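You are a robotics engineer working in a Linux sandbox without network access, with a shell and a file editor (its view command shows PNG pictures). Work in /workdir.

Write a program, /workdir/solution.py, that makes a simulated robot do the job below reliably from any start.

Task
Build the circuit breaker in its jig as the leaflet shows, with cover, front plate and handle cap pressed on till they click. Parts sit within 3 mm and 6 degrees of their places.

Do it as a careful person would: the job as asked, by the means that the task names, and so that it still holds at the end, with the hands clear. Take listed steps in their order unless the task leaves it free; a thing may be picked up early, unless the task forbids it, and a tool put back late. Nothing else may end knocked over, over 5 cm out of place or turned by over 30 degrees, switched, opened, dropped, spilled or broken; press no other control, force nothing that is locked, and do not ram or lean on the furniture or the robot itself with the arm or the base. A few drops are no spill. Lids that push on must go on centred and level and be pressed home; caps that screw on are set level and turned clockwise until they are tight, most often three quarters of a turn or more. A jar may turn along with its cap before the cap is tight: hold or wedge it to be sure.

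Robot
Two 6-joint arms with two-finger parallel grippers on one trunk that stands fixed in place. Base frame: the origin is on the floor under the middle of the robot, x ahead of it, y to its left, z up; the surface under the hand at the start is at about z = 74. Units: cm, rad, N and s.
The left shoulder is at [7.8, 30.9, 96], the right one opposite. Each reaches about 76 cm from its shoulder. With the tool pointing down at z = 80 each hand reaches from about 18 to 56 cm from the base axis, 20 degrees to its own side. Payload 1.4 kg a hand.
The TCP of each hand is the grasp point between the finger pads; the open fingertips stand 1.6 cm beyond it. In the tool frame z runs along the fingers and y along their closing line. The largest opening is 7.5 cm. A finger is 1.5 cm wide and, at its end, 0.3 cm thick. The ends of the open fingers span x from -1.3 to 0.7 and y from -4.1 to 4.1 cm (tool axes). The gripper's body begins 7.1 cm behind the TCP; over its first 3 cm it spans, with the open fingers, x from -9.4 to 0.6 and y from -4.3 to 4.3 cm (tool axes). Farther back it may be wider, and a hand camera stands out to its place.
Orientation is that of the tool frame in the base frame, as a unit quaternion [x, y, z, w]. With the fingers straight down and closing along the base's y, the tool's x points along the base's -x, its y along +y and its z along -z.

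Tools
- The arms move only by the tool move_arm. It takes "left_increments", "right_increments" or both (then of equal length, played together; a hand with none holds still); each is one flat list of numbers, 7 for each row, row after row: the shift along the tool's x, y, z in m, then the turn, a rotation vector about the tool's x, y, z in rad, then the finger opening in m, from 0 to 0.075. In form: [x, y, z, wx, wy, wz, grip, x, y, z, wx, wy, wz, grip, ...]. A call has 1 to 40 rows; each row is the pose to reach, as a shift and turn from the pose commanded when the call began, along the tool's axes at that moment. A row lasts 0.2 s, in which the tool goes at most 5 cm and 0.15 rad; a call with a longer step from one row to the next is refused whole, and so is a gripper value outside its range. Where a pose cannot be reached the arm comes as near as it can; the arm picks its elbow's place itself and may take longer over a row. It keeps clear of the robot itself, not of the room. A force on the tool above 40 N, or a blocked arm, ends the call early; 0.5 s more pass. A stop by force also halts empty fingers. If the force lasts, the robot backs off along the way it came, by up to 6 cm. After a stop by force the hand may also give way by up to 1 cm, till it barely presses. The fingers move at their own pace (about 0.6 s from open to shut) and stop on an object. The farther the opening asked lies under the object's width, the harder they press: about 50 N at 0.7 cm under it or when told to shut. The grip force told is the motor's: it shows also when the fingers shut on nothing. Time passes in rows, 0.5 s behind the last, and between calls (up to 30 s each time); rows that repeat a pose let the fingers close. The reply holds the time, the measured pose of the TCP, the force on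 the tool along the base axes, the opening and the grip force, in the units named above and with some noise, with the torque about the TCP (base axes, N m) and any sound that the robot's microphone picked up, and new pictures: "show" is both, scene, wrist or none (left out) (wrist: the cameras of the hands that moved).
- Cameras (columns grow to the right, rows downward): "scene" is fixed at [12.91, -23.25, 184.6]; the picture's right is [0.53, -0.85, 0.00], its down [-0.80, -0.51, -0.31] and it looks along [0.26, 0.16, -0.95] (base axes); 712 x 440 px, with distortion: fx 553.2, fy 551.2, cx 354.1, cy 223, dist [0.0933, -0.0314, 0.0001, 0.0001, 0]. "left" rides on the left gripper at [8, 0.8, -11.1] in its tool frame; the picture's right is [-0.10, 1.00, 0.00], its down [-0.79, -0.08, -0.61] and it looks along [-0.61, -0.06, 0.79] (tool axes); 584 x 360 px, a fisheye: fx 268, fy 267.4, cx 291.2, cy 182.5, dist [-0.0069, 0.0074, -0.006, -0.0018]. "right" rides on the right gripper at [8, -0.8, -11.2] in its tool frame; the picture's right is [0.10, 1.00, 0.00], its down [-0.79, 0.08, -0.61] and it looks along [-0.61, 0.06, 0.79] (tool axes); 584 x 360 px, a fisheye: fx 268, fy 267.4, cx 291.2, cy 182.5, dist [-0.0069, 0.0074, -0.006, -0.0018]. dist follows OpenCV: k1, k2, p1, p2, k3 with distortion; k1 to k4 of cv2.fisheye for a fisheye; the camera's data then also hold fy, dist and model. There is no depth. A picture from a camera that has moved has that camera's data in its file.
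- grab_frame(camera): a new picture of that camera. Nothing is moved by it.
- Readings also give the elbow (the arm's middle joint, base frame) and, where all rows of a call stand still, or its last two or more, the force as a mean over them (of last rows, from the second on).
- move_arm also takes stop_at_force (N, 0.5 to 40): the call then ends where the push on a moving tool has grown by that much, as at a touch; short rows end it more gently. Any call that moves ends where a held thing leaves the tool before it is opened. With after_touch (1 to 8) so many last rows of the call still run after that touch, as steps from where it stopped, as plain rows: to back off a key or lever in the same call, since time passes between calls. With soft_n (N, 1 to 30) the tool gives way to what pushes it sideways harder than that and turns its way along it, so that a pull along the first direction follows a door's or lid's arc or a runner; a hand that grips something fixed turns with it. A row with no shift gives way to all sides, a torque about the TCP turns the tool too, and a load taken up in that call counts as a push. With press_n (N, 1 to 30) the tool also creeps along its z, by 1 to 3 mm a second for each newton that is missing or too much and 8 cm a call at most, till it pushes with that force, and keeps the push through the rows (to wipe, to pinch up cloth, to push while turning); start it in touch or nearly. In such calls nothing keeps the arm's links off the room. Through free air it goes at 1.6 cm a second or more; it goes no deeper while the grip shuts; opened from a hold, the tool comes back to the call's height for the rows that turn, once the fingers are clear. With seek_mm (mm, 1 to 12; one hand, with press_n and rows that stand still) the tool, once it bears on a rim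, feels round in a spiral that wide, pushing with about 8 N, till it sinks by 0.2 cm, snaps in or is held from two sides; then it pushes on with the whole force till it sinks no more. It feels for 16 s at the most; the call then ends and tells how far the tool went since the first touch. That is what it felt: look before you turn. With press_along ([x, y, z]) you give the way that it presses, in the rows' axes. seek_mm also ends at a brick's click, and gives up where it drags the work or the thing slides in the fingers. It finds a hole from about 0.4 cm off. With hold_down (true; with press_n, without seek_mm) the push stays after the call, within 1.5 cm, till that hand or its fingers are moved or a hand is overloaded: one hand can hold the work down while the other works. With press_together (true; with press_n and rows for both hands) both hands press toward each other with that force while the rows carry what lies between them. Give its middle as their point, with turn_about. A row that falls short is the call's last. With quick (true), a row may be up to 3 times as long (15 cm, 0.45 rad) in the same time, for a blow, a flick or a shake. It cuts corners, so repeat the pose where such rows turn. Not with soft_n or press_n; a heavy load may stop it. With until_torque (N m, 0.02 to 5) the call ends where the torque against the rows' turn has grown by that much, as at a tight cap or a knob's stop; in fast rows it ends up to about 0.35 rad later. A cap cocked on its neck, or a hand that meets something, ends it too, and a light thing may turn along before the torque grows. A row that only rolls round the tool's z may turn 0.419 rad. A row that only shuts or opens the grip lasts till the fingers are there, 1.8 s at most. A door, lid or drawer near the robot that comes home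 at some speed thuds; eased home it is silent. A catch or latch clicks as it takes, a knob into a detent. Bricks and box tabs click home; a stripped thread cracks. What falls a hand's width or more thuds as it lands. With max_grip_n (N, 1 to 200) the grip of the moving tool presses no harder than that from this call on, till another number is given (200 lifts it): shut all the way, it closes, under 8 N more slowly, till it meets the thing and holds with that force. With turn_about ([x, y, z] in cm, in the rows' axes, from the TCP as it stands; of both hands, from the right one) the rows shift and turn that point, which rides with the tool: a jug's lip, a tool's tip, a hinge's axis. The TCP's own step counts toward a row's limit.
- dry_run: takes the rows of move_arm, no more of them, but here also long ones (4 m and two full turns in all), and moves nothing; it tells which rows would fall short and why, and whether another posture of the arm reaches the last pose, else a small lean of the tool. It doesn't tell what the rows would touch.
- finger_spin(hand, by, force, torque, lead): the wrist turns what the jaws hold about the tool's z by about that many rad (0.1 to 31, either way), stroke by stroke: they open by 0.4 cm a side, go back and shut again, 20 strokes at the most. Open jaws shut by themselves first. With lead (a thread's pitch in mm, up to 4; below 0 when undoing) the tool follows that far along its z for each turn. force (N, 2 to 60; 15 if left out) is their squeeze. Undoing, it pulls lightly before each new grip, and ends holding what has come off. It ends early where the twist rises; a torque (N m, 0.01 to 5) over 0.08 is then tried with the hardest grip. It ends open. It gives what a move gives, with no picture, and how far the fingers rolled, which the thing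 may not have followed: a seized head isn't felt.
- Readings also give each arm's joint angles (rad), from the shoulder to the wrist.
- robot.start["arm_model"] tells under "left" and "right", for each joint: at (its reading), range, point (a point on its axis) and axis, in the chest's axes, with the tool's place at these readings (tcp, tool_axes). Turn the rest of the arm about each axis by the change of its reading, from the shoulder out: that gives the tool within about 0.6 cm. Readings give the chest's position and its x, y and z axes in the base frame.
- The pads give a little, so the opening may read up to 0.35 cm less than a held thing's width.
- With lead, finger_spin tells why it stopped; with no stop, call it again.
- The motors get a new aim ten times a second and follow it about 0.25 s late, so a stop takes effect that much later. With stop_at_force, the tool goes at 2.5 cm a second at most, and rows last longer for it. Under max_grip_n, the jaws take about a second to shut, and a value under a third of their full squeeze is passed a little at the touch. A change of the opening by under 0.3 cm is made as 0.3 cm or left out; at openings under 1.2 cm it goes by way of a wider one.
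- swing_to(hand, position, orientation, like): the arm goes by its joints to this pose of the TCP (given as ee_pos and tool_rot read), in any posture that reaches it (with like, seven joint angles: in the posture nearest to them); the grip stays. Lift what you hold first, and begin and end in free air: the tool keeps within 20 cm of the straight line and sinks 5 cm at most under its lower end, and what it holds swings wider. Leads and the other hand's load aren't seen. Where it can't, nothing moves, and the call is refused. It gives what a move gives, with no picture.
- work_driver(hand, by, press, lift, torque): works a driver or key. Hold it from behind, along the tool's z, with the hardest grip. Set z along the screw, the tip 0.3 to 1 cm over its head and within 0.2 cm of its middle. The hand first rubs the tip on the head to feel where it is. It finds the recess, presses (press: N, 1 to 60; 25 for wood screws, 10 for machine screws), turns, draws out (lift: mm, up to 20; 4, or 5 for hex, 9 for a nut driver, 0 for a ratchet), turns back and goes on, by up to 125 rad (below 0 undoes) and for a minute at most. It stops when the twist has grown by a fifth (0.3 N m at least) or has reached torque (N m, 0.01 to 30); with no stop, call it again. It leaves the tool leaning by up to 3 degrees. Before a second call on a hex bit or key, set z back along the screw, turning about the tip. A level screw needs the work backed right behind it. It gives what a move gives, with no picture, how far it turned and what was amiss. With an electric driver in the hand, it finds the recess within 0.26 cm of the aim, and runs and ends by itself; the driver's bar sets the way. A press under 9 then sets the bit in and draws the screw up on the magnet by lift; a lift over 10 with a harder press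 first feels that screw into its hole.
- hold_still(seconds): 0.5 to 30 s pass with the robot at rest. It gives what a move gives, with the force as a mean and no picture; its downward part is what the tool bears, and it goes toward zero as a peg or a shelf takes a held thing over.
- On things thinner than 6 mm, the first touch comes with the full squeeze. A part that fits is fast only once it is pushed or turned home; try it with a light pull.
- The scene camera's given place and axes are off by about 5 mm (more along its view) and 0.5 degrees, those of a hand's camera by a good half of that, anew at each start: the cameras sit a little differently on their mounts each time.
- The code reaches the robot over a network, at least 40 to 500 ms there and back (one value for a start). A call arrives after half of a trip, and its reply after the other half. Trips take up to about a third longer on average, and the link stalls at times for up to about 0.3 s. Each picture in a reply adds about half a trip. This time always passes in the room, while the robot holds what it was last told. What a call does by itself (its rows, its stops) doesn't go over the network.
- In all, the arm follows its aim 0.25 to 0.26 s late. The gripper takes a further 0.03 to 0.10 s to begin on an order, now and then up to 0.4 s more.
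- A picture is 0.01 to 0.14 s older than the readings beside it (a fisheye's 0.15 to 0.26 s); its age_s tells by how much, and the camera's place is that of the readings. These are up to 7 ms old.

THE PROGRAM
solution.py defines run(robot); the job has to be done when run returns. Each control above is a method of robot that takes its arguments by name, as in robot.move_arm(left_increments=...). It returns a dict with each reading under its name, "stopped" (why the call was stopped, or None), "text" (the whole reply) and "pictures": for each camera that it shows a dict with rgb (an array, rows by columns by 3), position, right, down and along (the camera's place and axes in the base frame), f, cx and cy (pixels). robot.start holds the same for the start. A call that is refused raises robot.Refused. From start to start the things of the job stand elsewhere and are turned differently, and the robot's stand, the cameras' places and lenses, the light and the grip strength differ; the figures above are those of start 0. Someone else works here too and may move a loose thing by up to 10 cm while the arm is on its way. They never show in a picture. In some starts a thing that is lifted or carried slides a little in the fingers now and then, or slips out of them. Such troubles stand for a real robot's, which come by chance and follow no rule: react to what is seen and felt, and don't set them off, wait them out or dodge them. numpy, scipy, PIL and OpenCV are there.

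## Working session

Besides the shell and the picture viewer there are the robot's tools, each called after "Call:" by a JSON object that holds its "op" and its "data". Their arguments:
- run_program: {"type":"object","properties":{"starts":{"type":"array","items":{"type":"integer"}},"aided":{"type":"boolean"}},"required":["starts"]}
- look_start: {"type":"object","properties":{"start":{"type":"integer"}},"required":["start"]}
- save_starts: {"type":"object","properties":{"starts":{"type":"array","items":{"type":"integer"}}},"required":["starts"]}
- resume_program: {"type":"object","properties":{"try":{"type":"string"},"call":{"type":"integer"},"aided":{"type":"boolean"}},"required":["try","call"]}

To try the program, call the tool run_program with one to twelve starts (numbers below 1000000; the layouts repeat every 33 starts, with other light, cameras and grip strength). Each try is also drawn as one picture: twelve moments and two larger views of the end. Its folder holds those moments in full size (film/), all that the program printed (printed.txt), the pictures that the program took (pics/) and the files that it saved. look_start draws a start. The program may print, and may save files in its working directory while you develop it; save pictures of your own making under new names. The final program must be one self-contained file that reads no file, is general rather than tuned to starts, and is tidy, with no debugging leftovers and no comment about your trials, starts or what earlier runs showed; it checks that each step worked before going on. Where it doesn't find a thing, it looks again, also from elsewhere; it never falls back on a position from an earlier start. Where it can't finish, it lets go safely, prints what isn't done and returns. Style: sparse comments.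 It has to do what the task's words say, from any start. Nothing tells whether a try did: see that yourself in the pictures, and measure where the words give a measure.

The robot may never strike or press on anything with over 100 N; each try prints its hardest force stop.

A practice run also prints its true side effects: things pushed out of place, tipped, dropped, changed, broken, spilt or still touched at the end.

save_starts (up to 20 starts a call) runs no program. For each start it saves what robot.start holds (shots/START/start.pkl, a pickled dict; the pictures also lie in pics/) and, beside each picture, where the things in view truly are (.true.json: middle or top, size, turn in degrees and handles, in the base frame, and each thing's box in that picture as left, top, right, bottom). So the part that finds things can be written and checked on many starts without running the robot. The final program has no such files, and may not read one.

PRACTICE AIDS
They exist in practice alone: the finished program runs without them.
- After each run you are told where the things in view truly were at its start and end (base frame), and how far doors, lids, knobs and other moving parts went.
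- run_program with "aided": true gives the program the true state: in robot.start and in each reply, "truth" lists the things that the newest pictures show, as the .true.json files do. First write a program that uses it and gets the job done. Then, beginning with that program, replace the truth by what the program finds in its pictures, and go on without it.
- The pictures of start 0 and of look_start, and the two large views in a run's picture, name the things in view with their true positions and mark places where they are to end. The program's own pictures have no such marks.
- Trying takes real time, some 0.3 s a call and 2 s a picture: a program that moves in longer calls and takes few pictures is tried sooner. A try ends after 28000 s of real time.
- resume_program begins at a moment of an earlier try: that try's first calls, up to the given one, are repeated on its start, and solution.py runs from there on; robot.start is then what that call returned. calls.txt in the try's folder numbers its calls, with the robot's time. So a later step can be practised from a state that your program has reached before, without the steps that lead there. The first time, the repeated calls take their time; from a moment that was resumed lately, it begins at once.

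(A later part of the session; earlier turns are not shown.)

```bash
cd /workdir && wc -l src/*.py && cat build.sh && cat src/a_base.py src/b_shape.py src/c_parts.py
```

```text
  103 src/a_base.py
  124 src/b_shape.py
  145 src/c_parts.py
  188 src/d_view.py
   80 src/e_chain.py
  146 src/f_arm.py
   74 src/g_relief.py
  148 src/h_world.py
  241 src/i_find.py
  211 src/j_plan.py
  173 src/k_close.py
  210 src/l_work.py
 1843 total
#!/bin/bash
cd /workdir; cat src/*.py "$@" > solution.py
import functools
import itertools

import cv2
import numpy as np
from scipy import fft
from scipy.spatial import ConvexHull
from scipy.spatial.transform import Rotation

EX, EY, EZ = np.eye(3)
DOWN = np.diag([-1.0, 1, -1, 1])


# ---------------------------------------------------------------- geometry (cm, rad)

def skew(v):
    return np.array([[0, -v[2], v[1]], [v[2], 0, -v[0]], [-v[1], v[0], 0]])


def rot(v):
    angle = np.sqrt(np.dot(v, v))
    if angle < 1e-12:
        return np.eye(3)
    k = skew(np.asarray(v) / angle)
    return np.eye(3) + np.sin(angle) * k + (1 - np.cos(angle)) * k @ k


def rotvec(r):
    v = np.stack([r[..., 2, 1] - r[..., 1, 2], r[..., 0, 2] - r[..., 2, 0], r[..., 1, 0] - r[..., 0, 1]], -1) / 2
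    s, c = np.linalg.norm(v, axis=-1), (np.trace(r, axis1=-2, axis2=-1) - 1) / 2
    if np.min(c) < -0.99:
        return Rotation.from_matrix(r).as_rotvec()
    return v * (np.arctan2(s, c) / np.maximum(s, 1e-12))[..., None]


def pose(p=(0, 0, 0), r=None):
    t = np.eye(4)
    t[:3, 3] = p
    if r is not None:
        t[:3, :3] = r
    return t


def turn(axis, degrees):
    return pose(r=rot(axis * np.radians(degrees)))


def inv(t):
    back = np.array(t)
    back[..., :3, :3] = np.swapaxes(t[..., :3, :3], -1, -2)
    back[..., :3, 3:] = -back[..., :3, :3] @ t[..., :3, 3:]
    return back


def apply(t, points):
    points = np.asarray(points, float)
    if points.ndim == 1:
        return t[..., :3, :3] @ points + t[..., :3, 3]
    return points @ np.swapaxes(t[..., :3, :3], -1, -2) + t[..., None, :3, 3]


def twist(d):
    return pose(d[:3], rot(d[3:]))


def untwist(t):
    return np.concatenate([t[..., :3, 3], rotvec(t[..., :3, :3])], -1)


def adjoint(t):
    """Carries a twist from the frame t to the frame that t is given in."""
    r = t[:3, :3]
    return np.block([[r, skew(t[:3, 3]) @ r], [0 * r, r]])


def shifted(t, d):
    moved = np.array(t)
    moved[..., :3, 3] += d
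    return moved


def heading(t):
    return np.degrees(np.arctan2(t[1, 0] - t[0, 1], t[0, 0] + t[1, 1]))


def tilt(t):
    return np.degrees(np.arccos(np.clip(t[..., 2, 2], -1, 1)))


def wrap(degrees):
    return (degrees + 180) % 360 - 180


def norm(v):
    return float(np.linalg.norm(v))


class Trouble(Exception):
    """A step that did not work; with a spot, things there may not be as they are believed to be."""

    def __init__(self, text, spot=None):
        super().__init__(text)
        self.spot = spot

# ---------------------------------------------------------------- shapes

PAINT = {  # colour of an upper face and of a side face, with the mat as it is given here
    'mat': ((100, 160, 130), (65, 104, 85)), 'board': ((150, 88, 63), (84, 55, 38)),
    'black': ((62, 59, 60), (27, 26, 26)), 'hole': ((52, 50, 51), (30, 29, 28)),
    'steel': ((218, 210, 213), (108, 116, 108)), 'copper': ((224, 129, 74), (85, 63, 32)),
    'red': ((232, 74, 70), (121, 34, 27)), 'brown': ((155, 97, 70), (97, 56, 30)),
    'cream': ((243, 230, 210), (132, 125, 100)), 'white': ((250, 240, 243), (134, 134, 128)),
    'orange': ((270, 146, 86), (150, 85, 40)), 'blue': ((105, 143, 222), (19, 66, 124)),
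    'navy': ((51, 93, 170), (12, 40, 88)), 'yellow': ((258, 220, 78), (140, 118, 22)),
    'grey': ((165, 162, 165), (78, 83, 91)), 'mirror': ((185, 182, 183), (83, 107, 94)),
    'slate': ((80, 76, 78), (37, 34, 31)), 'brass': ((163, 140, 76), (95, 97, 43)),
    'stack': ((110, 112, 114), (62, 62, 60)), 'paper': ((230, 214, 203), (200, 188, 176)),
    'finger': ((55, 55, 55), (50, 52, 51)),
}
PAINTS = list(PAINT)
TONES = np.array(list(PAINT.values()), np.float32)
FINGER, METALS = PAINTS.index('finger'), [PAINTS.index('steel'), PAINTS.index('mirror')]


def box(paint, x0, x1, y0, y1, z0, z1):
    return paint, np.array(list(itertools.product((x0, x1), (y0, y1), (z0, z1))), float)


def patch(paint, x0, x1, y0, y1, z):
    return box(paint, x0, x1, y0, y1, z - 0.01, z + 0.01)


def peg(paint, centre, radius, length, axis=2, sides=8):
    a = (np.arange(sides) + 0.5) * 2 * np.pi / sides
    ring = [(radius * np.cos(t), radius * np.sin(t), h) for h in (0, length) for t in a]
    return paint, np.roll(np.array(ring), axis + 1, axis=1) + centre


def mirrored(solids, axis=1):
    return solids + [(paint, v * (1 - 2 * np.eye(3)[axis])) for paint, v in solids]


def spread(solids, offsets):
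    return [(paint, v + o) for o in offsets for paint, v in solids]


class Shape:
    """A thing made of painted convex solids."""

    def __init__(self, solids, step=0.25):
        planes, first, paints, ends, sides, points, base = [], [], [], [], [], [], 0
        for paint, v in solids:
            faces = []
            for eq in ConvexHull(v).equations:
                if not any(np.abs(eq - f).max() < 1e-6 for f in faces):
                    faces.append(eq)
            faces = np.array(faces)
            on = np.abs(v @ faces[:, :3].T + faces[:, 3]) < 1e-6
            size = np.ptp(v, axis=0)
            thin = int(np.argmin(size))
            for i, j in itertools.combinations(range(len(v)), 2):
                shared = np.flatnonzero(on[i] & on[j])
                doubled = size[thin] < 0.05 and min(v[i, thin], v[j, thin]) < v[:, thin].mean()
                if len(shared) == 2 and not doubled and paint != 'finger':
                    ends.append((base + i, base + j))
                    sides.append(shared + len(planes) if size[thin] >= 0.05 else (-1, -1))
            first.append(len(planes))
            planes += list(faces)
            paints += [PAINTS.index(paint)] * len(faces)
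            points.append(v)
            base += len(v)
        self.solids, self.points = points, np.vstack(points)
        self.planes, self.paints, counts = np.array(planes), np.array(paints), np.diff(first + [len(planes)])
        self.groups = [np.array(first)[counts == n, None] + np.arange(n) for n in np.unique(counts)]
        self.lo, self.hi = self.points.min(0), self.points.max(0)
        self.centre, self.radius = (self.lo + self.hi) / 2, norm(self.hi - self.lo) / 2
        marks = []
        for (i, j), faces in zip(ends, sides):
            n = int(norm(self.points[i] - self.points[j]) / step + 0.4)
            marks += [(i, j, *faces, (k + 0.5) / n) for k in range(n)]
        marks = np.array(marks).reshape(-1, 5)
        self.ends, self.sides, self.share = marks[:, :2].astype(int), marks[:, 2:4].astype(int), marks[:, 4:]
        a, b = self.points[self.ends[:, 0]], self.points[self.ends[:, 1]]
        self.marks = a + (b - a) * self.share
        self.tangents = (b - a) / np.linalg.norm(b - a, axis=1, keepdims=True)

    def cast(self, origin, rays):
        """Distance to the first face along each ray (own frame), and that face."""
        gap = self.planes[:, :3] @ origin + self.planes[:, 3]
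        scaled = (-self.planes[:, :3] / np.where(gap == 0, 1e-9, gap)[:, None]).astype(np.float32)
        rays = np.ascontiguousarray(rays.T, np.float32)
        nearest, face = np.full(rays.shape[1], 1e-6, np.float32), np.zeros(rays.shape[1], int)
        for group in self.groups:
            ranked = np.take_along_axis(group, np.argsort(-gap[group], 1), 1)
            count = np.maximum((gap[group] > 0).sum(1, keepdims=True), 1)
            front = np.take_along_axis(ranked, np.minimum(np.arange(count.max()), count - 1), 1).T
            back = np.take_along_axis(ranked, np.maximum(np.arange(count.min(), group.shape[1]), count), 1).T
            entering = (scaled[front.ravel()] @ rays).reshape(*front.shape, -1)  # inverse distances
            enter = entering.min(0)
            enter *= enter > (scaled[back.ravel()] @ rays).reshape(*back.shape, -1).max(0)
            i = np.flatnonzero(enter.max(0) > nearest)
            solid = enter[:, i].argmax(0)
            nearest[i], face[i] = enter[solid, i], front[entering[:, solid, i].argmin(0), solid]
        return 1 / nearest, face


def cast(things, origin, rays):
    """Depth, paint, upward part of the normal and thing met by each ray; the mat where none is met."""
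    n = len(rays)
    depth, paint, which = np.full(n, 1e4), np.zeros(n, int), np.full(n, -1)
    normal = np.tile(EZ, (n, 1))
    for k, (shape, t) in enumerate(things):
        to = apply(t, shape.centre) - origin
        near = np.flatnonzero(to @ to - np.maximum(rays @ to, 0) ** 2 < shape.radius ** 2)
        for part in np.array_split(near, len(near) // 2000 + 1) if len(near) else ():
            d, face = shape.cast(apply(inv(t), origin), rays[part] @ t[:3, :3])
            hit = d < depth[part]
            i, face = part[hit], face[hit]
            depth[i], paint[i], which[i] = d[hit], shape.paints[face], k
            normal[i] = shape.planes[face, :3] @ t[:3, :3].T
    return depth, paint, normal, which


def tone(paint, normal):
    up = np.clip(normal[:, 2:], 0, 1)
    return TONES[paint, 0] * up + TONES[paint, 1] * (1 - up)



# ---------------------------------------------------------------- the kit
# Parts are given as they stand in the breaker: x away from the robot, y to the left, z from their foot.

TABLE, POLE = 74.0, 3.4
SLOTS = (-3.9, -1.3, 1.3, 3.9)
POLES = [(0, k * POLE, 0) for k in (-1, 0, 1)]


def bolt(x, y, z):
    return [peg('steel', (x, y, z), 0.67, 0.08, sides=12), peg('hole', (x, y, z), 0.48, 0.54, sides=6)]


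def lug(inner, outer):
    return [box('steel', inner, outer, -1, 1, 0.35, 3.2), peg('hole', ((inner + outer) / 2, 0, 3.3), 0.29, 0.02, sides=6),
            peg('hole', (outer - 0.01, 0, 1.4), 0.71, 0.02, axis=0, sides=10)]


def jig_solids():
    quarter = bolt(7.9, 7.3, 0.81) + [
        box('steel', 6.79, 9.11, 5.41, 6.12, 0.81, 2.04), box('steel', 8.41, 9.11, 3.89, 5.41, 0.81, 2.04),
        box('black', 0.7, 6.95, 1.6, 1.8, 1.31, 3.62), box('black', 7.03, 7.22, 1.21, 2.19, 1.31, 3.62),
        box('black', 7.22, 8.25, 1.21, 1.4, 1.31, 3.62), box('black', 7.22, 8.25, 2, 2.19, 1.31, 3.62),
        box('black', 2.2, 2.34, 4.62, 4.98, 1.31, 3.62), box('black', 8, 8.25, 2.19, 4.98, 0.81, 1.92)]
    half = [box('black', -8.25, 8.25, 4.98, 5.25, 0.81, 3.62), box('black', -0.7, 0.7, 1.6, 1.8, 1.31, 2.36)]
    for x in (-6.19, -2.83, 3.22, 6.18):
        half += [box('black', x - 0.07, x + 0.07, y0, y1, 1.31, 3.62) for y0, y1 in ((1.24, 2.16), (4.64, 4.98))]
    return (mirrored(mirrored(quarter, 0) + half) + mirrored([box('black', 8, 8.25, -1.21, 1.21, 0.81, 1.92)], 0)
            + spread([patch('board', -5.61, -3.4, -0.81, 0.81, 1.31)], POLES)
            + [box('board', -9.46, 9.46, -8.32, 8.32, 0, 0.81), box('black', -8.24, 8.24, -5.24, 5.24, 0.81, 1.31),
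               box('black', 2.09, 2.31, -4.98, 4.98, 1.31, 1.8)])


def cover_solids():
    half = [box('white', -1.57, 1.57, 4.58, 5.26, 0.85, 3.63), box('white', -1.57, 1.57, 0.8, 2.26, 0.85, 3.63),
            box('grey', -1.57, 1.57, 2.26, 4.58, 2.2, 2.4), box('black', -1.2, 1.2, 0.8, 1.68, 3.63, 5.13)]
    end = [box('white', 1.57, 6.31, -5.26, 5.26, 0.85, 3.63), box('black', 1.2, 1.78, -1.68, 1.68, 3.63, 5.13)]
    vents = [patch('hole', x - 0.12, x + 0.12, -1.09, 1.09, 3.63) for x in (3.8, 4.4, 5, 5.6)]
    tabs = mirrored(mirrored([box('white', 1.35, 2.1, 4.65, 4.9, 0, 0.85)], 0))
    return (mirrored(half) + mirrored(end, 0) + spread(vents, POLES) + tabs
            + [patch('orange', -5.81, -3.31, 1.01, 4.41, 3.63)])


class Kind:
    """What a thing looks like, where it belongs and how it may be held.

    seats: places in the jig. holds: (closing axes, reluctance, bounds of the block that is held).
    gates: (height over the seat at which it meets a guide, play along x, play along y). drop: how far it may slide in
    by itself. host: the part that it goes onto. twins: (axis, angles) of the turns after which it looks much the same.
    """

    def __init__(self, name, solids, marker, count=1, seats=(), holds=(), gates=(), drop=0.0, turns=(0,), host=None,
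                 clicks=False, twins=None, label=None):
        self.name, self.shape, self.marker, self.count = name, Shape(solids), PAINTS.index(marker), count
        self.seats = [pose(s[:3]) @ turn(EZ, s[3] if len(s) > 3 else 0) for s in seats]
        self.holds, self.gates, self.drop, self.host, self.clicks, self.label = holds, np.array(gates), drop, host, clicks, label
        self.turns, middle = [turn(EZ, a) for a in turns], pose(self.shape.centre)
        self.twins = twins and np.array([middle @ turn(twins[0], a) @ inv(middle) for a in twins[1]])
        bounds = np.array([(v.min(0), v.max(0)) for v in self.shape.solids])
        bulk = np.ptp(bounds, axis=1).prod(1)
        self.balance = bulk @ bounds.mean(1) / bulk.sum()
        faces = np.unique(ConvexHull(self.shape.points).equations.round(4), axis=0)
        heights = -faces[:, :3] @ self.balance - faces[:, 3]
        stable = (heights[:, None] * (faces[:, :3] @ faces[:, :3].T) <= heights + 1e-3).all(1)
        self.rests = [np.eye(4)]
        for face in faces[stable & (heights < 1.5 * self.balance[2])]:
            if all(rest[2, :3] @ face[:3] > -0.95 for rest in self.rests):
                axis = np.cross(EZ, face[:3]) if face[2] < 0.999 else EY
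                self.rests.append(pose((0, 0, -face[3]), rot(axis / norm(axis) * np.arccos(-face[2]))))


JIG = Kind('jig', jig_solids(), 'board')
RACK_SOLIDS = [box('navy', -6.5, 6.5, -2.2, 2.2, 0, 0.5)] + mirrored(bolt(5.67, 0, 0.5), 0) + spread(
    mirrored([box('navy', 0.24, 0.55, -1.6, 1.6, 0.5, 2)], 0), [(x, 0, 0) for x in SLOTS])
RACK = Kind('rack', RACK_SOLIDS, 'navy', seats=[(x, 0, 0.5, 90) for x in SLOTS])
FULL_RACK = Kind('rack', RACK_SOLIDS + [box('grey', x - 0.14, x + 0.14, -2.75, 2.75, 0.5, 6.1) for x in SLOTS], 'navy')
CONTACT = Kind('fixed contact', lug(1.27, 2.75) + [
    box('copper', -2.75, 2.75, -1.01, 1.01, 0, 0.35), box('steel', -2.47, -1.85, -0.37, 0.37, 0.35, 0.51)],
    'copper', 3, [(5.16, y, 1.31) for y in (0, POLE, -POLE)],
    [('xy', 0, 1.27, 2.75, -1, 1, 0, 3.2)], [(2.31, 0.6, 0.22), (0.55, 0.1, 0.12)], drop=0.1)
SPLITTER = Kind('splitter pack', mirrored([
    box('red', -1.29, 1.29, 1.29, 1.51, 0, 3.95), box('steel', -1.12, -0.02, 0.65, 1.29, 3.8, 3.9),
    box('stack', -1.12, -0.02, 0.65, 1.29, 0.2, 3.8)]) + [
    box('red', 1.2, 1.29, -1.29, 1.29, 0, 3.75), box('steel', -0.02, 1.26, -1.29, 1.29, 3.8, 3.9),
    box('stack', -0.02, 1.2, -1.29, 1.29, 0.2, 3.8)],
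    'red', 3, [(4.7, y, 1.8) for y in (0, POLE, -POLE)],
    [('y', 0, -1.29, 1.29, -1.51, 1.51, 0, 3.95), ('x', 0.2, -1.29, 1.29, 0.65, 1.51, 0, 3.9),
     ('x', 0.2, -1.29, 1.29, -1.51, -0.65, 0, 3.9)], [(1.82, 0.11, 0.11)], drop=1.15)
TRIP = Kind('trip unit', lug(-0.97, -2.45) + mirrored([box('brown', -0.53, 2.45, 1.3, 1.51, 0, 4.25)]) + [
    box('steel', -0.36, 2.45, -1.3, 1.3, 4.1, 4.25), peg('blue', (1.36, 0, 4.25), 0.53, 0.06, sides=10),
    box('brown', 2.25, 2.45, -1.3, 1.3, 0, 1.15), box('copper', -2.45, -0.1, -1, 1, 0, 0.35),
    box('hole', -0.2, 2.2, -1.3, 1.3, 0.35, 4.1), box('stack', 2.2, 2.3, -0.8, 0.8, 1.15, 4.1)],
    'brown', 3, [(-5.46, y, 1.31) for y in (0, POLE, -POLE)],
    [('y', 0, -0.53, 2.45, -1.51, 1.51, 0, 4.25), ('x', 0.5, -0.53, 2.45, -1.51, 1.51, 0, 4.25),
     ('y', 0.3, -2.45, -0.97, -1, 1, 0, 3.2)], [(2.31, 0.12, 0.11), (0.55, 0.12, 0.12)], drop=1.3)
CROSSBAR = Kind('contact crossbar', spread([
    box('cream', -2.65, -0.67, -1.08, 1.08, 0, 2.5), patch('copper', -2.36, -0.67, -0.34, 0.34, 2.5),
    box('copper', -0.67, 2.64, -0.4, 0.4, 0.45, 1.17)], POLES) + [box('cream', -2.27, -1.05, -4.88, 4.88, 0.1, 1.32)],
    'cream', 1, [(1.66, 0, 2.28)], [('xy', 0, -2.65, -0.67, y - 1.08, y + 1.08, 0, 2.5) for _, y, _ in POLES],
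    [(3, 0.38, 0.2), (1.24, 0.1, 0.1)], drop=0.4)
TOGGLE = Kind('toggle mechanism', mirrored([
    box('mirror', -2.14, -0.4, 1.21, 1.48, 0, 4.55), box('mirror', 0.96, 2.14, 1.21, 1.48, 0, 4.55),
    box('mirror', -0.4, 0.96, 1.21, 1.48, 2.3, 4.55), box('hole', -1.7, 1.82, 0.41, 1.21, 3.8, 4.54)]) + [
    box('mirror', 0, 0.52, -0.39, 0.39, 4.55, 7.45), box('steel', -2.07, 2.04, -0.4, 0.4, 4.25, 4.56),
    box('brass', -2.04, -1.74, -1.21, 1.21, 4, 4.3), box('brass', 1.8, 2.1, -1.21, 1.21, 4, 4.3)],
    'hole', 1, [(-0.28, 0, 1.31)], [('y', 0, -2.14, 2.14, -1.48, 1.48, 2.3, 4.55), ('xy', 1, 0, 0.52, -0.39, 0.39, 4.55, 7.45)],
    [(3.47, 1, 0.13), (2.3, 0.1, 0.11)], drop=0.4, twins=(EZ, (0, 180)))
COVER = Kind('cover', cover_solids(), 'orange', 1, [(0, 0, 2.77)], [('xy', 0, -1.78, 1.78, -1.68, 1.68, 3.63, 5.13)],
             [(2.1, 0.12, 0.15), (0.9, 0.1, 0.1)], clicks=True)
ALARM, SHUNT = (
    Kind(name, [box(paint, -1.5, 1.5, -1.1, 1.1, 0, 2.15)], paint, 1, [(0, y, 5.17)], [('xy', 0, -1.5, 1.5, -1.1, 1.1, 0, 2.15)],
         [(1.23, 0.09, 0.09)], drop=0.6, host=COVER, twins=(EZ, (0, 180)), label=label)
    for name, paint, y, label in (('alarm switch', 'yellow', 3.42, ('AL', 1.15)), ('shunt release', 'blue', -3.42, ('SHT', 1.5))))
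PLATE = Kind('front plate', mirrored([
    box('slate', -2.7, 2.7, 1.8, 5.03, 1.17, 1.37), box('slate', -2.7, 2.7, 4.83, 5.03, 0, 1.17)]) + mirrored([
    box('slate', 2.5, 2.7, -4.83, 4.83, 0, 1.17), box('slate', 1.88, 2.7, -1.8, 1.8, 1.17, 1.37)], 0) + [
    patch('orange', -2.68, -2.07, -4.9, 4.9, 1.37)],
    'orange', 1, [(0, 0, 6.4)], [('x', 0, -2.7, 2.7, -5.03, 5.03, 0, 1.37)], [(0.95, 0.5, 0.25), (0.4, 0.1, 0.1)],
    host=COVER, clicks=True)
CAP = Kind('handle cap', [box('red', -0.65, 0.65, -1.09, 1.09, 0, 2.18)], 'red', 1, [(-0.02, 0, 7.9)],
           [('xy', 0, -0.65, 0.65, -1.09, 1.09, 0, 2.18)], [(0.86, 0.08, 0.08)], turns=(0, 180), host=TOGGLE, clicks=True,
           twins=(EX, (0, 90, 180, 270)))
BARRIER = Kind('phase barrier', [box('grey', -2.75, -1.96, -0.25, 0.25, 0, 5.6), box('grey', -1.96, 2.75, -0.14, 0.14, 0, 5.6)],
               'grey', 4, [(x, y, 1.31, a) for x, a in ((10.03, 0), (-10.03, 180)) for y in (1.7, -1.7)],
               [('y', 0, -1.96, 2.75, -0.14, 0.14, 0, 5.6)], [(2.31, 0.12, 0.08)])
LEAFLET = Kind('leaflet', [('paper', apply(turn(EY, -60), box('paper', 0, 29.7, -21, 21, -0.3, 0)[1]))], 'paper')
STAND = Shape([box('paper', x, 19, -21, 21, 0, min(1.73 * x + 1, 26)) for x in np.arange(0, 15, 0.5)], step=99)
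ORDER = [CONTACT, SPLITTER, TRIP, CROSSBAR, TOGGLE, COVER, ALARM, SHUNT, PLATE, CAP, BARRIER]


SECTIONS = np.array([(-6.1, 0.48, -6.92, 0.34, 2.48), (-4.73, 0.51, -5.78, 0.26, 2.44),  # z, both x, both y of a finger
                     (-0.61, 0.59, -2.34, 0.02, 0.66), (1.63, 0.63, -0.47, 0, 0.31)])


def finger_at(z):
    return [np.interp(z, SECTIONS[:, 0], column) for column in SECTIONS.T[1:]]


def finger_solids(opening, paint):
    rings = [[(x, opening / 2 + y, s[0]) for x in s[1:3] for y in s[3:]] for s in SECTIONS]
    return mirrored([(paint, np.array(a + b)) for a, b in zip(rings, rings[1:])])


PALM = [box('finger', -9.4, 0.8, -5, 5, -10, -6.1), box('finger', -7.6, -1.2, -3.2, 3.2, -26, -10)]
```

```bash
cd /workdir && cat src/d_view.py src/e_chain.py
```

```text
# ---------------------------------------------------------------- pictures

class View:
    """A picture with the place of its camera (columns: right, down, along)."""

    def __init__(self, picture):
        self.focal = np.array([picture['f'], picture['fy']], float)
        self.middle = np.array([picture['cx'], picture['cy']], float)
        self.dist, self.fisheye = np.array(picture['dist'], float), picture['model'] == 'fisheye'
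        axes = np.array([picture['right'], picture['down'], picture['along']], float).T
        self.told = pose(picture['position'], Rotation.from_matrix(axes).as_matrix())
        self.place = self.told
        rgb = picture['rgb'].astype(np.float32)
        r, g, b = rgb[::3, ::3].reshape(-1, 3).T
        mat = (g > 1.2 * r) & (g > 1.05 * b) & (g > 50)
        gain = TONES[0, 0] / np.percentile(np.c_[r, g, b][mat], 60, axis=0) if mat.sum() > 200 else 1
        self.rgb = cv2.GaussianBlur((rgb * gain).astype(np.float32), (0, 0), 0.6)

    def bend(self, r):
        k = self.dist
        if self.fisheye:
            return r * (1 + r ** 2 * (k[0] + r ** 2 * (k[1] + r ** 2 * (k[2] + r ** 2 * k[3]))))
        r = np.tan(np.minimum(r, 0.95))
        return r * (1 + r ** 2 * (k[0] + r ** 2 * (k[1] + r ** 2 * k[4])))

    def lens(self, p):
        side = np.maximum(np.hypot(p[:, 0], p[:, 1]), 1e-9)
        angle = np.minimum(np.arctan2(side, p[:, 2]), 1.45)
        return p[:, :2] * (self.bend(angle) / side)[:, None] * self.focal + self.middle

    def pixels(self, points):
        return self.lens(apply(inv(self.place), np.reshape(points, (-1, 3))))

    def rays(self, uv):
        d = (np.reshape(uv, (-1, 2)) - self.middle) / self.focal
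        r = np.maximum(np.hypot(d[:, 0], d[:, 1]), 1e-9)
        angles = np.linspace(0, 1.45 if self.fisheye else 0.95, 600)
        a = np.interp(r, self.bend(angles), angles)
        return np.c_[d * (np.sin(a) / r)[:, None], np.cos(a)] @ self.place[:3, :3].T

    def inside(self, uv, margin=4):
        h, w = self.rgb.shape[:2]
        ok = (uv > margin).all(-1) & (uv[..., 0] < w - 1 - margin) & (uv[..., 1] < h - 1 - margin)
        return ok & (np.linalg.norm(uv - self.middle, axis=-1) < 282 - margin) if self.fisheye else ok

    def sample(self, uv, image=None):
        uv = uv.astype(np.float32)
        image = self.rgb if image is None else image
        return cv2.remap(image, uv[..., 0], uv[..., 1], cv2.INTER_LINEAR, borderMode=cv2.BORDER_REPLICATE)


class Outline:
    """The edges of one of the things that a view should show, and the change of colour across them."""

    def __init__(self, view, things, k):
        shape, t = things[k]
        self.view, eye = view, view.place[:3, 3]
        facing = np.r_[shape.planes[:, :3] @ apply(inv(t), eye) + shape.planes[:, 3] > 0, True]
        i = np.flatnonzero(facing[shape.sides].any(1))
        points = apply(t, shape.marks[i])
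        uv = view.pixels(points)
        along = (view.pixels(points + shape.tangents[i] @ t[:3, :3].T * 0.01) - uv) * 100
        length = np.linalg.norm(along, axis=1)
        far = np.linalg.norm(points - eye, axis=1)
        scale = view.focal[0] / far
        ok = view.inside(uv) & (length > 0.3 * scale)
        i, uv, far, length, along = i[ok], uv[ok], far[ok], length[ok], along[ok]
        across = along[:, ::-1] * (1, -1) / length[:, None]
        ok = cast(things, eye, view.rays(uv))[0] > far - 0.06
        i, uv, far, length, across = i[ok], uv[ok], far[ok], length[ok], across[ok]
        met = [cast(things, eye, view.rays(uv + across * s)) for s in (-1.3, 1.3, -3.5, 3.5)]
        change = tone(*met[1][1:3]) - tone(*met[0][1:3])
        contrast = np.linalg.norm(change, axis=1)
        shiny = (np.isin(met[0][1], METALS) | np.isin(met[1][1], METALS)) & (far < 16)  # metal mirrors the hand
        ok = (contrast > 30) & ((met[0][3] == k) | (met[1][3] == k))
        for depth, paint, _, _ in met:
            ok &= (paint != FINGER) | (depth > far)
        self.index, self.across, self.shiny = i[ok], across[ok], shiny[ok]
        self.marks, self.contrast = shape.marks[self.index], contrast[ok]
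        self.change = change[ok] / contrast[ok, None]
        self.weight = np.minimum(length[ok] / 12, 1)

    def measure(self, t, reach):
        """Offsets of the seen edges in pixels, their weights, and how they vary with a twist of the thing."""
        view, n = self.view, self.across
        if not len(n):
            return np.zeros(0), np.zeros(0), np.zeros((0, 6))
        local = inv(view.place) @ t
        p = apply(local, self.marks)
        uv = view.lens(p)
        s = np.arange(-reach - 1.5, reach + 1.6, 0.5)
        line = uv[:, None] + n[:, None] * s[:, None]
        along = n[:, None, ::-1] * (1.2, -1.2)
        profile = (view.sample(line) + view.sample(line + along) + view.sample(line - along)) / 3
        slope = profile[:, 4:] - profile[:, :-4]
        match, strength = (slope * self.change[:, None]).sum(2), np.linalg.norm(slope, axis=2) + 1e-6
        match = np.maximum(match * np.clip(match / strength, 0, 1) ** 2, 0.7 * strength * self.shiny[:, None])
        mid, s = match[:, 1:-1], s[3:-3]
        peak = (mid >= match[:, :-2]) & (mid > match[:, 2:])
        fit = np.minimum(mid / self.contrast[:, None], 0.55) * np.exp(-0.5 * (s / reach) ** 2) * peak
        j, each = fit.argmax(1), np.arange(len(n))
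        a, b, c = match[each, j], match[each, j + 1], match[each, j + 2]
        offset = s[j] + 0.25 * (a - c) / np.minimum(a - 2 * b + c, -1e-6)
        found = (fit[each, j] > 0.08) & (b > 9)
        weight = found * self.weight * np.clip(b / 35, 0, 1) ** 2
        grad = np.stack([((view.lens(p + local[:3, k] * 0.01) - uv) * n).sum(1) * 100 for k in range(3)], 1)
        return np.where(found, offset, 0), weight, np.c_[grad, np.cross(self.marks, grad)]


class Fit:
    """Where the edges put things[k]; spread says how far it may be from where it is given, in the axes of frame."""

    def __init__(self, view, things, k, spread, reaches, frame=None, guess=None):
        things, (shape, prior) = list(things), things[k]
        frame = pose(prior[:3, 3]) if frame is None else frame
        stiff = adjoint(inv(frame) @ prior) / np.array(spread)[:, None]
        stiff, t = stiff.T @ stiff, prior if guess is None else guess
        for n, reach in enumerate(reaches):
            if n % 2 == 0:
                things[k] = shape, t
                outline = Outline(view, things, k)
            offset, weight, slope = outline.measure(t, reach)
            step, away = np.zeros(6), untwist(inv(prior) @ t)
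            for tolerance in (0.6, 0.6, 0.3, 0.3, 0.3, 0.3):
                w = weight / (1 + ((offset - slope @ step) / (reach * tolerance)) ** 2) ** 2 / (reach * 0.3) ** 2
                info = slope.T @ (w[:, None] * slope)
                step = np.linalg.solve(info + stiff, slope.T @ (w * offset) - stiff @ away)
            t = t @ twist(step)
        offset = offset - slope @ step
        self.place, self.info, self.pull = t, info, slope.T @ (w * offset)
        self.seen, self.focus = outline.weight.sum(), (w @ outline.marks + 1e-6 * shape.centre) / (w.sum() + 1e-6)
        self.score = ((np.abs(offset) < 1) * (weight > 0)) @ outline.weight / max(self.seen, 8)


def hues(rgb):
    r, g, b = np.moveaxis(np.maximum(rgb, 0) + 12, -1, 0)
    return np.stack([(r - g) / (r + g + b) * 0.7, (2 * b - r - g) / (r + g + b) * 0.4, np.log(r + g + b)], -1)


HUES = hues(TONES)


def misfit(seen, paint, side):
    hue = HUES[paint, side]
    strength = norm(hue[:2])
    u, v = hue[:2] / max(strength, 1e-6) if strength else (1, 0)
    white = np.array([(u, v, 0), (-v, u, 0), (0, 0, 1)]).T / (0.022 + 0.2 * strength, 0.022 + 0.06 * strength, 0.3)
    return np.log1p(np.minimum((((seen - hue) @ white) ** 2).sum(-1), 30) / 2)


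def search(view, shape, poses, reach, hidden=(), cells=22):
    """Slides the shape's likeness over the picture. Gives (share explained, pose) for each pose, best first."""
    eye, centre = view.place[:3, 3], apply(poses[0], shape.centre)
    far = norm(centre - eye)
    ahead = (centre - eye) / far
    right = np.cross(ahead, view.place[:3, 1])
    right /= norm(right)
    axes = np.array([right, np.cross(ahead, right), ahead])
    cell = max(shape.radius / cells, far / view.focal[0])
    half, slack = int(shape.radius / cell) + 4, int(reach / cell) + 1
    u, v = np.meshgrid(*[np.arange(-half - slack, half + slack + 1) * cell] * 2)
    rays = np.stack([u, v, np.full_like(u, far)], -1) @ axes
    rays /= np.linalg.norm(rays, axis=2, keepdims=True)
    uv = view.pixels(eye + rays).reshape(*u.shape, 2)
    seen = hues(view.sample(uv))
    valid = view.inside(uv) & (cast(hidden, eye, rays.reshape(-1, 3))[0] > far).reshape(u.shape)
    as_mat = np.minimum(misfit(seen, 0, 0), misfit(seen, 0, 1))
    other = np.minimum(as_mat, 1.6)
    gains, found, size, padded = {}, [], 2 * half + 1, [fft.next_fast_len(len(u), True)] * 2
    middle = rays[slack:-slack, slack:-slack].reshape(-1, 3)
    for t in poses:
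        _, paint, normal, which = cast([(shape, t)], eye, middle)
        code = np.where(which == 0, paint * 2 + (normal[:, 2] < 0.5), -2).reshape(size, size)
        body = (code >= 0).astype(np.uint8)
        code[cv2.dilate(body, np.ones((5, 5), np.uint8)) > body] = -1
        codes = np.unique(code[code > -2])
        for c in set(codes) - set(gains):
            gain = other - misfit(seen, c // 2, c % 2) if c >= 0 else 0.4 - other / 2
            gains[c] = fft.rfft2((gain * valid).astype(np.float32), padded)
        masks = fft.rfft2((code == codes[:, None, None]).astype(np.float32), padded).conj()
        total = fft.irfft2(sum(gains[c] * mask for c, mask in zip(codes, masks)), padded)[:2 * slack + 1, :2 * slack + 1]
        row, col = np.unravel_index(total.argmax(), total.shape)
        ray = rays[row + half, col + half]
        swing = pose(eye) @ pose(r=rot(np.cross(ahead, ray))) @ pose(-eye)
        found.append((total[row, col] / max(body.sum(), 1), swing @ t))
    return sorted(found, key=lambda f: -f[0])



# ---------------------------------------------------------------- arm kinematics

class Chain:
    """Closed-form kinematics of one arm; the methods take stacks of poses or of joint angles."""

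    def __init__(self, start, side):
        model = start['arm_model'][side]
        joints = [0, 1, 3, 4, 5, 6]
        point = np.array(model['point'])[joints] + start['chest position']
        axis = np.array(model['axis'])[joints]
        tool = pose(np.array(model['tcp']) + start['chest position'],
                    Rotation.from_matrix(np.array(model['tool_axes']).T).as_matrix())
        wrist = point[5] + axis[5] * ((point[4] - point[5]) @ axis[5])
        self.base = np.r_[point[0, :2], point[1, 2]]
        self.shoulder = norm(point[1] - self.base)
        self.links = np.linalg.norm(np.diff(np.vstack([point[1:4], wrist]), axis=0), axis=1)
        self.wrist = apply(inv(tool), wrist)
        q = self.inverse(tool)
        sense = np.sign((self.axes(q) * axis).sum(1))[:, None]
        self.limits = q[:, None] + np.sort(sense * (np.array(model['range']) - np.array(model['at'])[:, None])[joints])

    def inverse(self, t):
        x, z = t[..., :3, 0], t[..., :3, 2]
        w = t[..., :3, 3] + t[..., :3, :3] @ self.wrist - self.base
        swing = np.arctan2(w[..., 1], w[..., 0])
        out = np.stack([np.cos(swing), np.sin(swing), 0 * swing], -1)
        side = np.cross(EZ, out)
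        dip = np.arctan2(-z[..., 2], (z * out).sum(-1))
        hinge = -np.sin(dip)[..., None] * out - np.cos(dip)[..., None] * EZ
        a, b, c = self.links
        r = np.hypot(w[..., 0], w[..., 1]) - self.shoulder - c * np.cos(dip)
        h = w[..., 2] + c * np.sin(dip)
        fold = (r * r + h * h - a * a - b * b) / (2 * a * b)
        elbow = np.arccos(np.clip(fold, -1, 1))
        lift = -np.arctan2(h, r) - np.arctan2(b * np.sin(elbow), a + b * np.cos(elbow))
        return np.stack([swing, lift, elbow, dip - lift - elbow, -np.arcsin(np.clip((z * side).sum(-1), -1, 1)),
                         np.arctan2((np.cross(hinge, x) * z).sum(-1), (hinge * x).sum(-1))], -1)

    def room(self, q):
        """The least angle left to a joint's end or to the stretched arm; below 0 out of reach."""
        return np.minimum(np.minimum(q - self.limits[:, 0], self.limits[:, 1] - q).min(-1), q[..., 2] - 0.3)

    def within(self, q):
        return np.maximum(np.clip(q, self.limits[:, 0] + 0.01, self.limits[:, 1] - 0.01), (-9, -9, 0.12, -9, -9, -9))

    def joints(self, q):
        """Places of the shoulder, the elbow and the two wrist joints."""
        out = np.stack([np.cos(q[..., 0]), np.sin(q[..., 0]), 0 * q[..., 0]], -1)[..., None, :]
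        dip = np.cumsum(q[..., 1:4], -1)[..., None]
        steps = self.links[:, None] * (np.cos(dip) * out - np.sin(dip) * EZ)
        return self.base + np.cumsum(np.concatenate([self.shoulder * out, steps], -2), -2)

    def axes(self, q):
        c, s, dip = np.cos(q[..., 0]), np.sin(q[..., 0]), q[..., 1:4].sum(-1)
        side = np.stack([-s, c, 0 * s], -1)
        link = np.stack([c * np.cos(dip), s * np.cos(dip), -np.sin(dip)], -1)
        z = link * np.cos(q[..., 4:5]) - side * np.sin(q[..., 4:5])
        return np.stack([0 * side + EZ, side, side, side, np.cross(side, link), z], -2)

    def forward(self, q):
        axes = self.axes(q)
        hinge, z = axes[..., 4, :], axes[..., 5, :]
        x = hinge * np.cos(q[..., 5:]) + np.cross(z, hinge) * np.sin(q[..., 5:])
        t = np.zeros(q.shape[:-1] + (4, 4))
        t[..., :3, :3] = np.stack([x, np.cross(z, x), z], -1)
        t[..., :3, 3], t[..., 3, 3] = self.joints(q)[..., 3, :] - t[..., :3, :3] @ self.wrist, 1
        return t

    def loads(self, q):
        """How much the arm's own weight bears on each joint."""
        places, axes, hand = self.joints(q), self.axes(q), apply(self.forward(q), (-4, 0, -12))

        def lever(joint, point):
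            return np.cross(axes[..., joint, :], point - places[..., joint - 1, :])[..., 2] / 40

        elbow, wrist = places[..., 1, :], places[..., 2, :]
        return np.stack([0 * q[..., 0], (lever(1, hand) + 0.8 * lever(1, wrist) + lever(1, elbow)) / 2,
                         lever(2, hand) + 0.5 * lever(2, wrist), lever(3, hand), lever(4, hand), 0 * q[..., 0]], -1)
```

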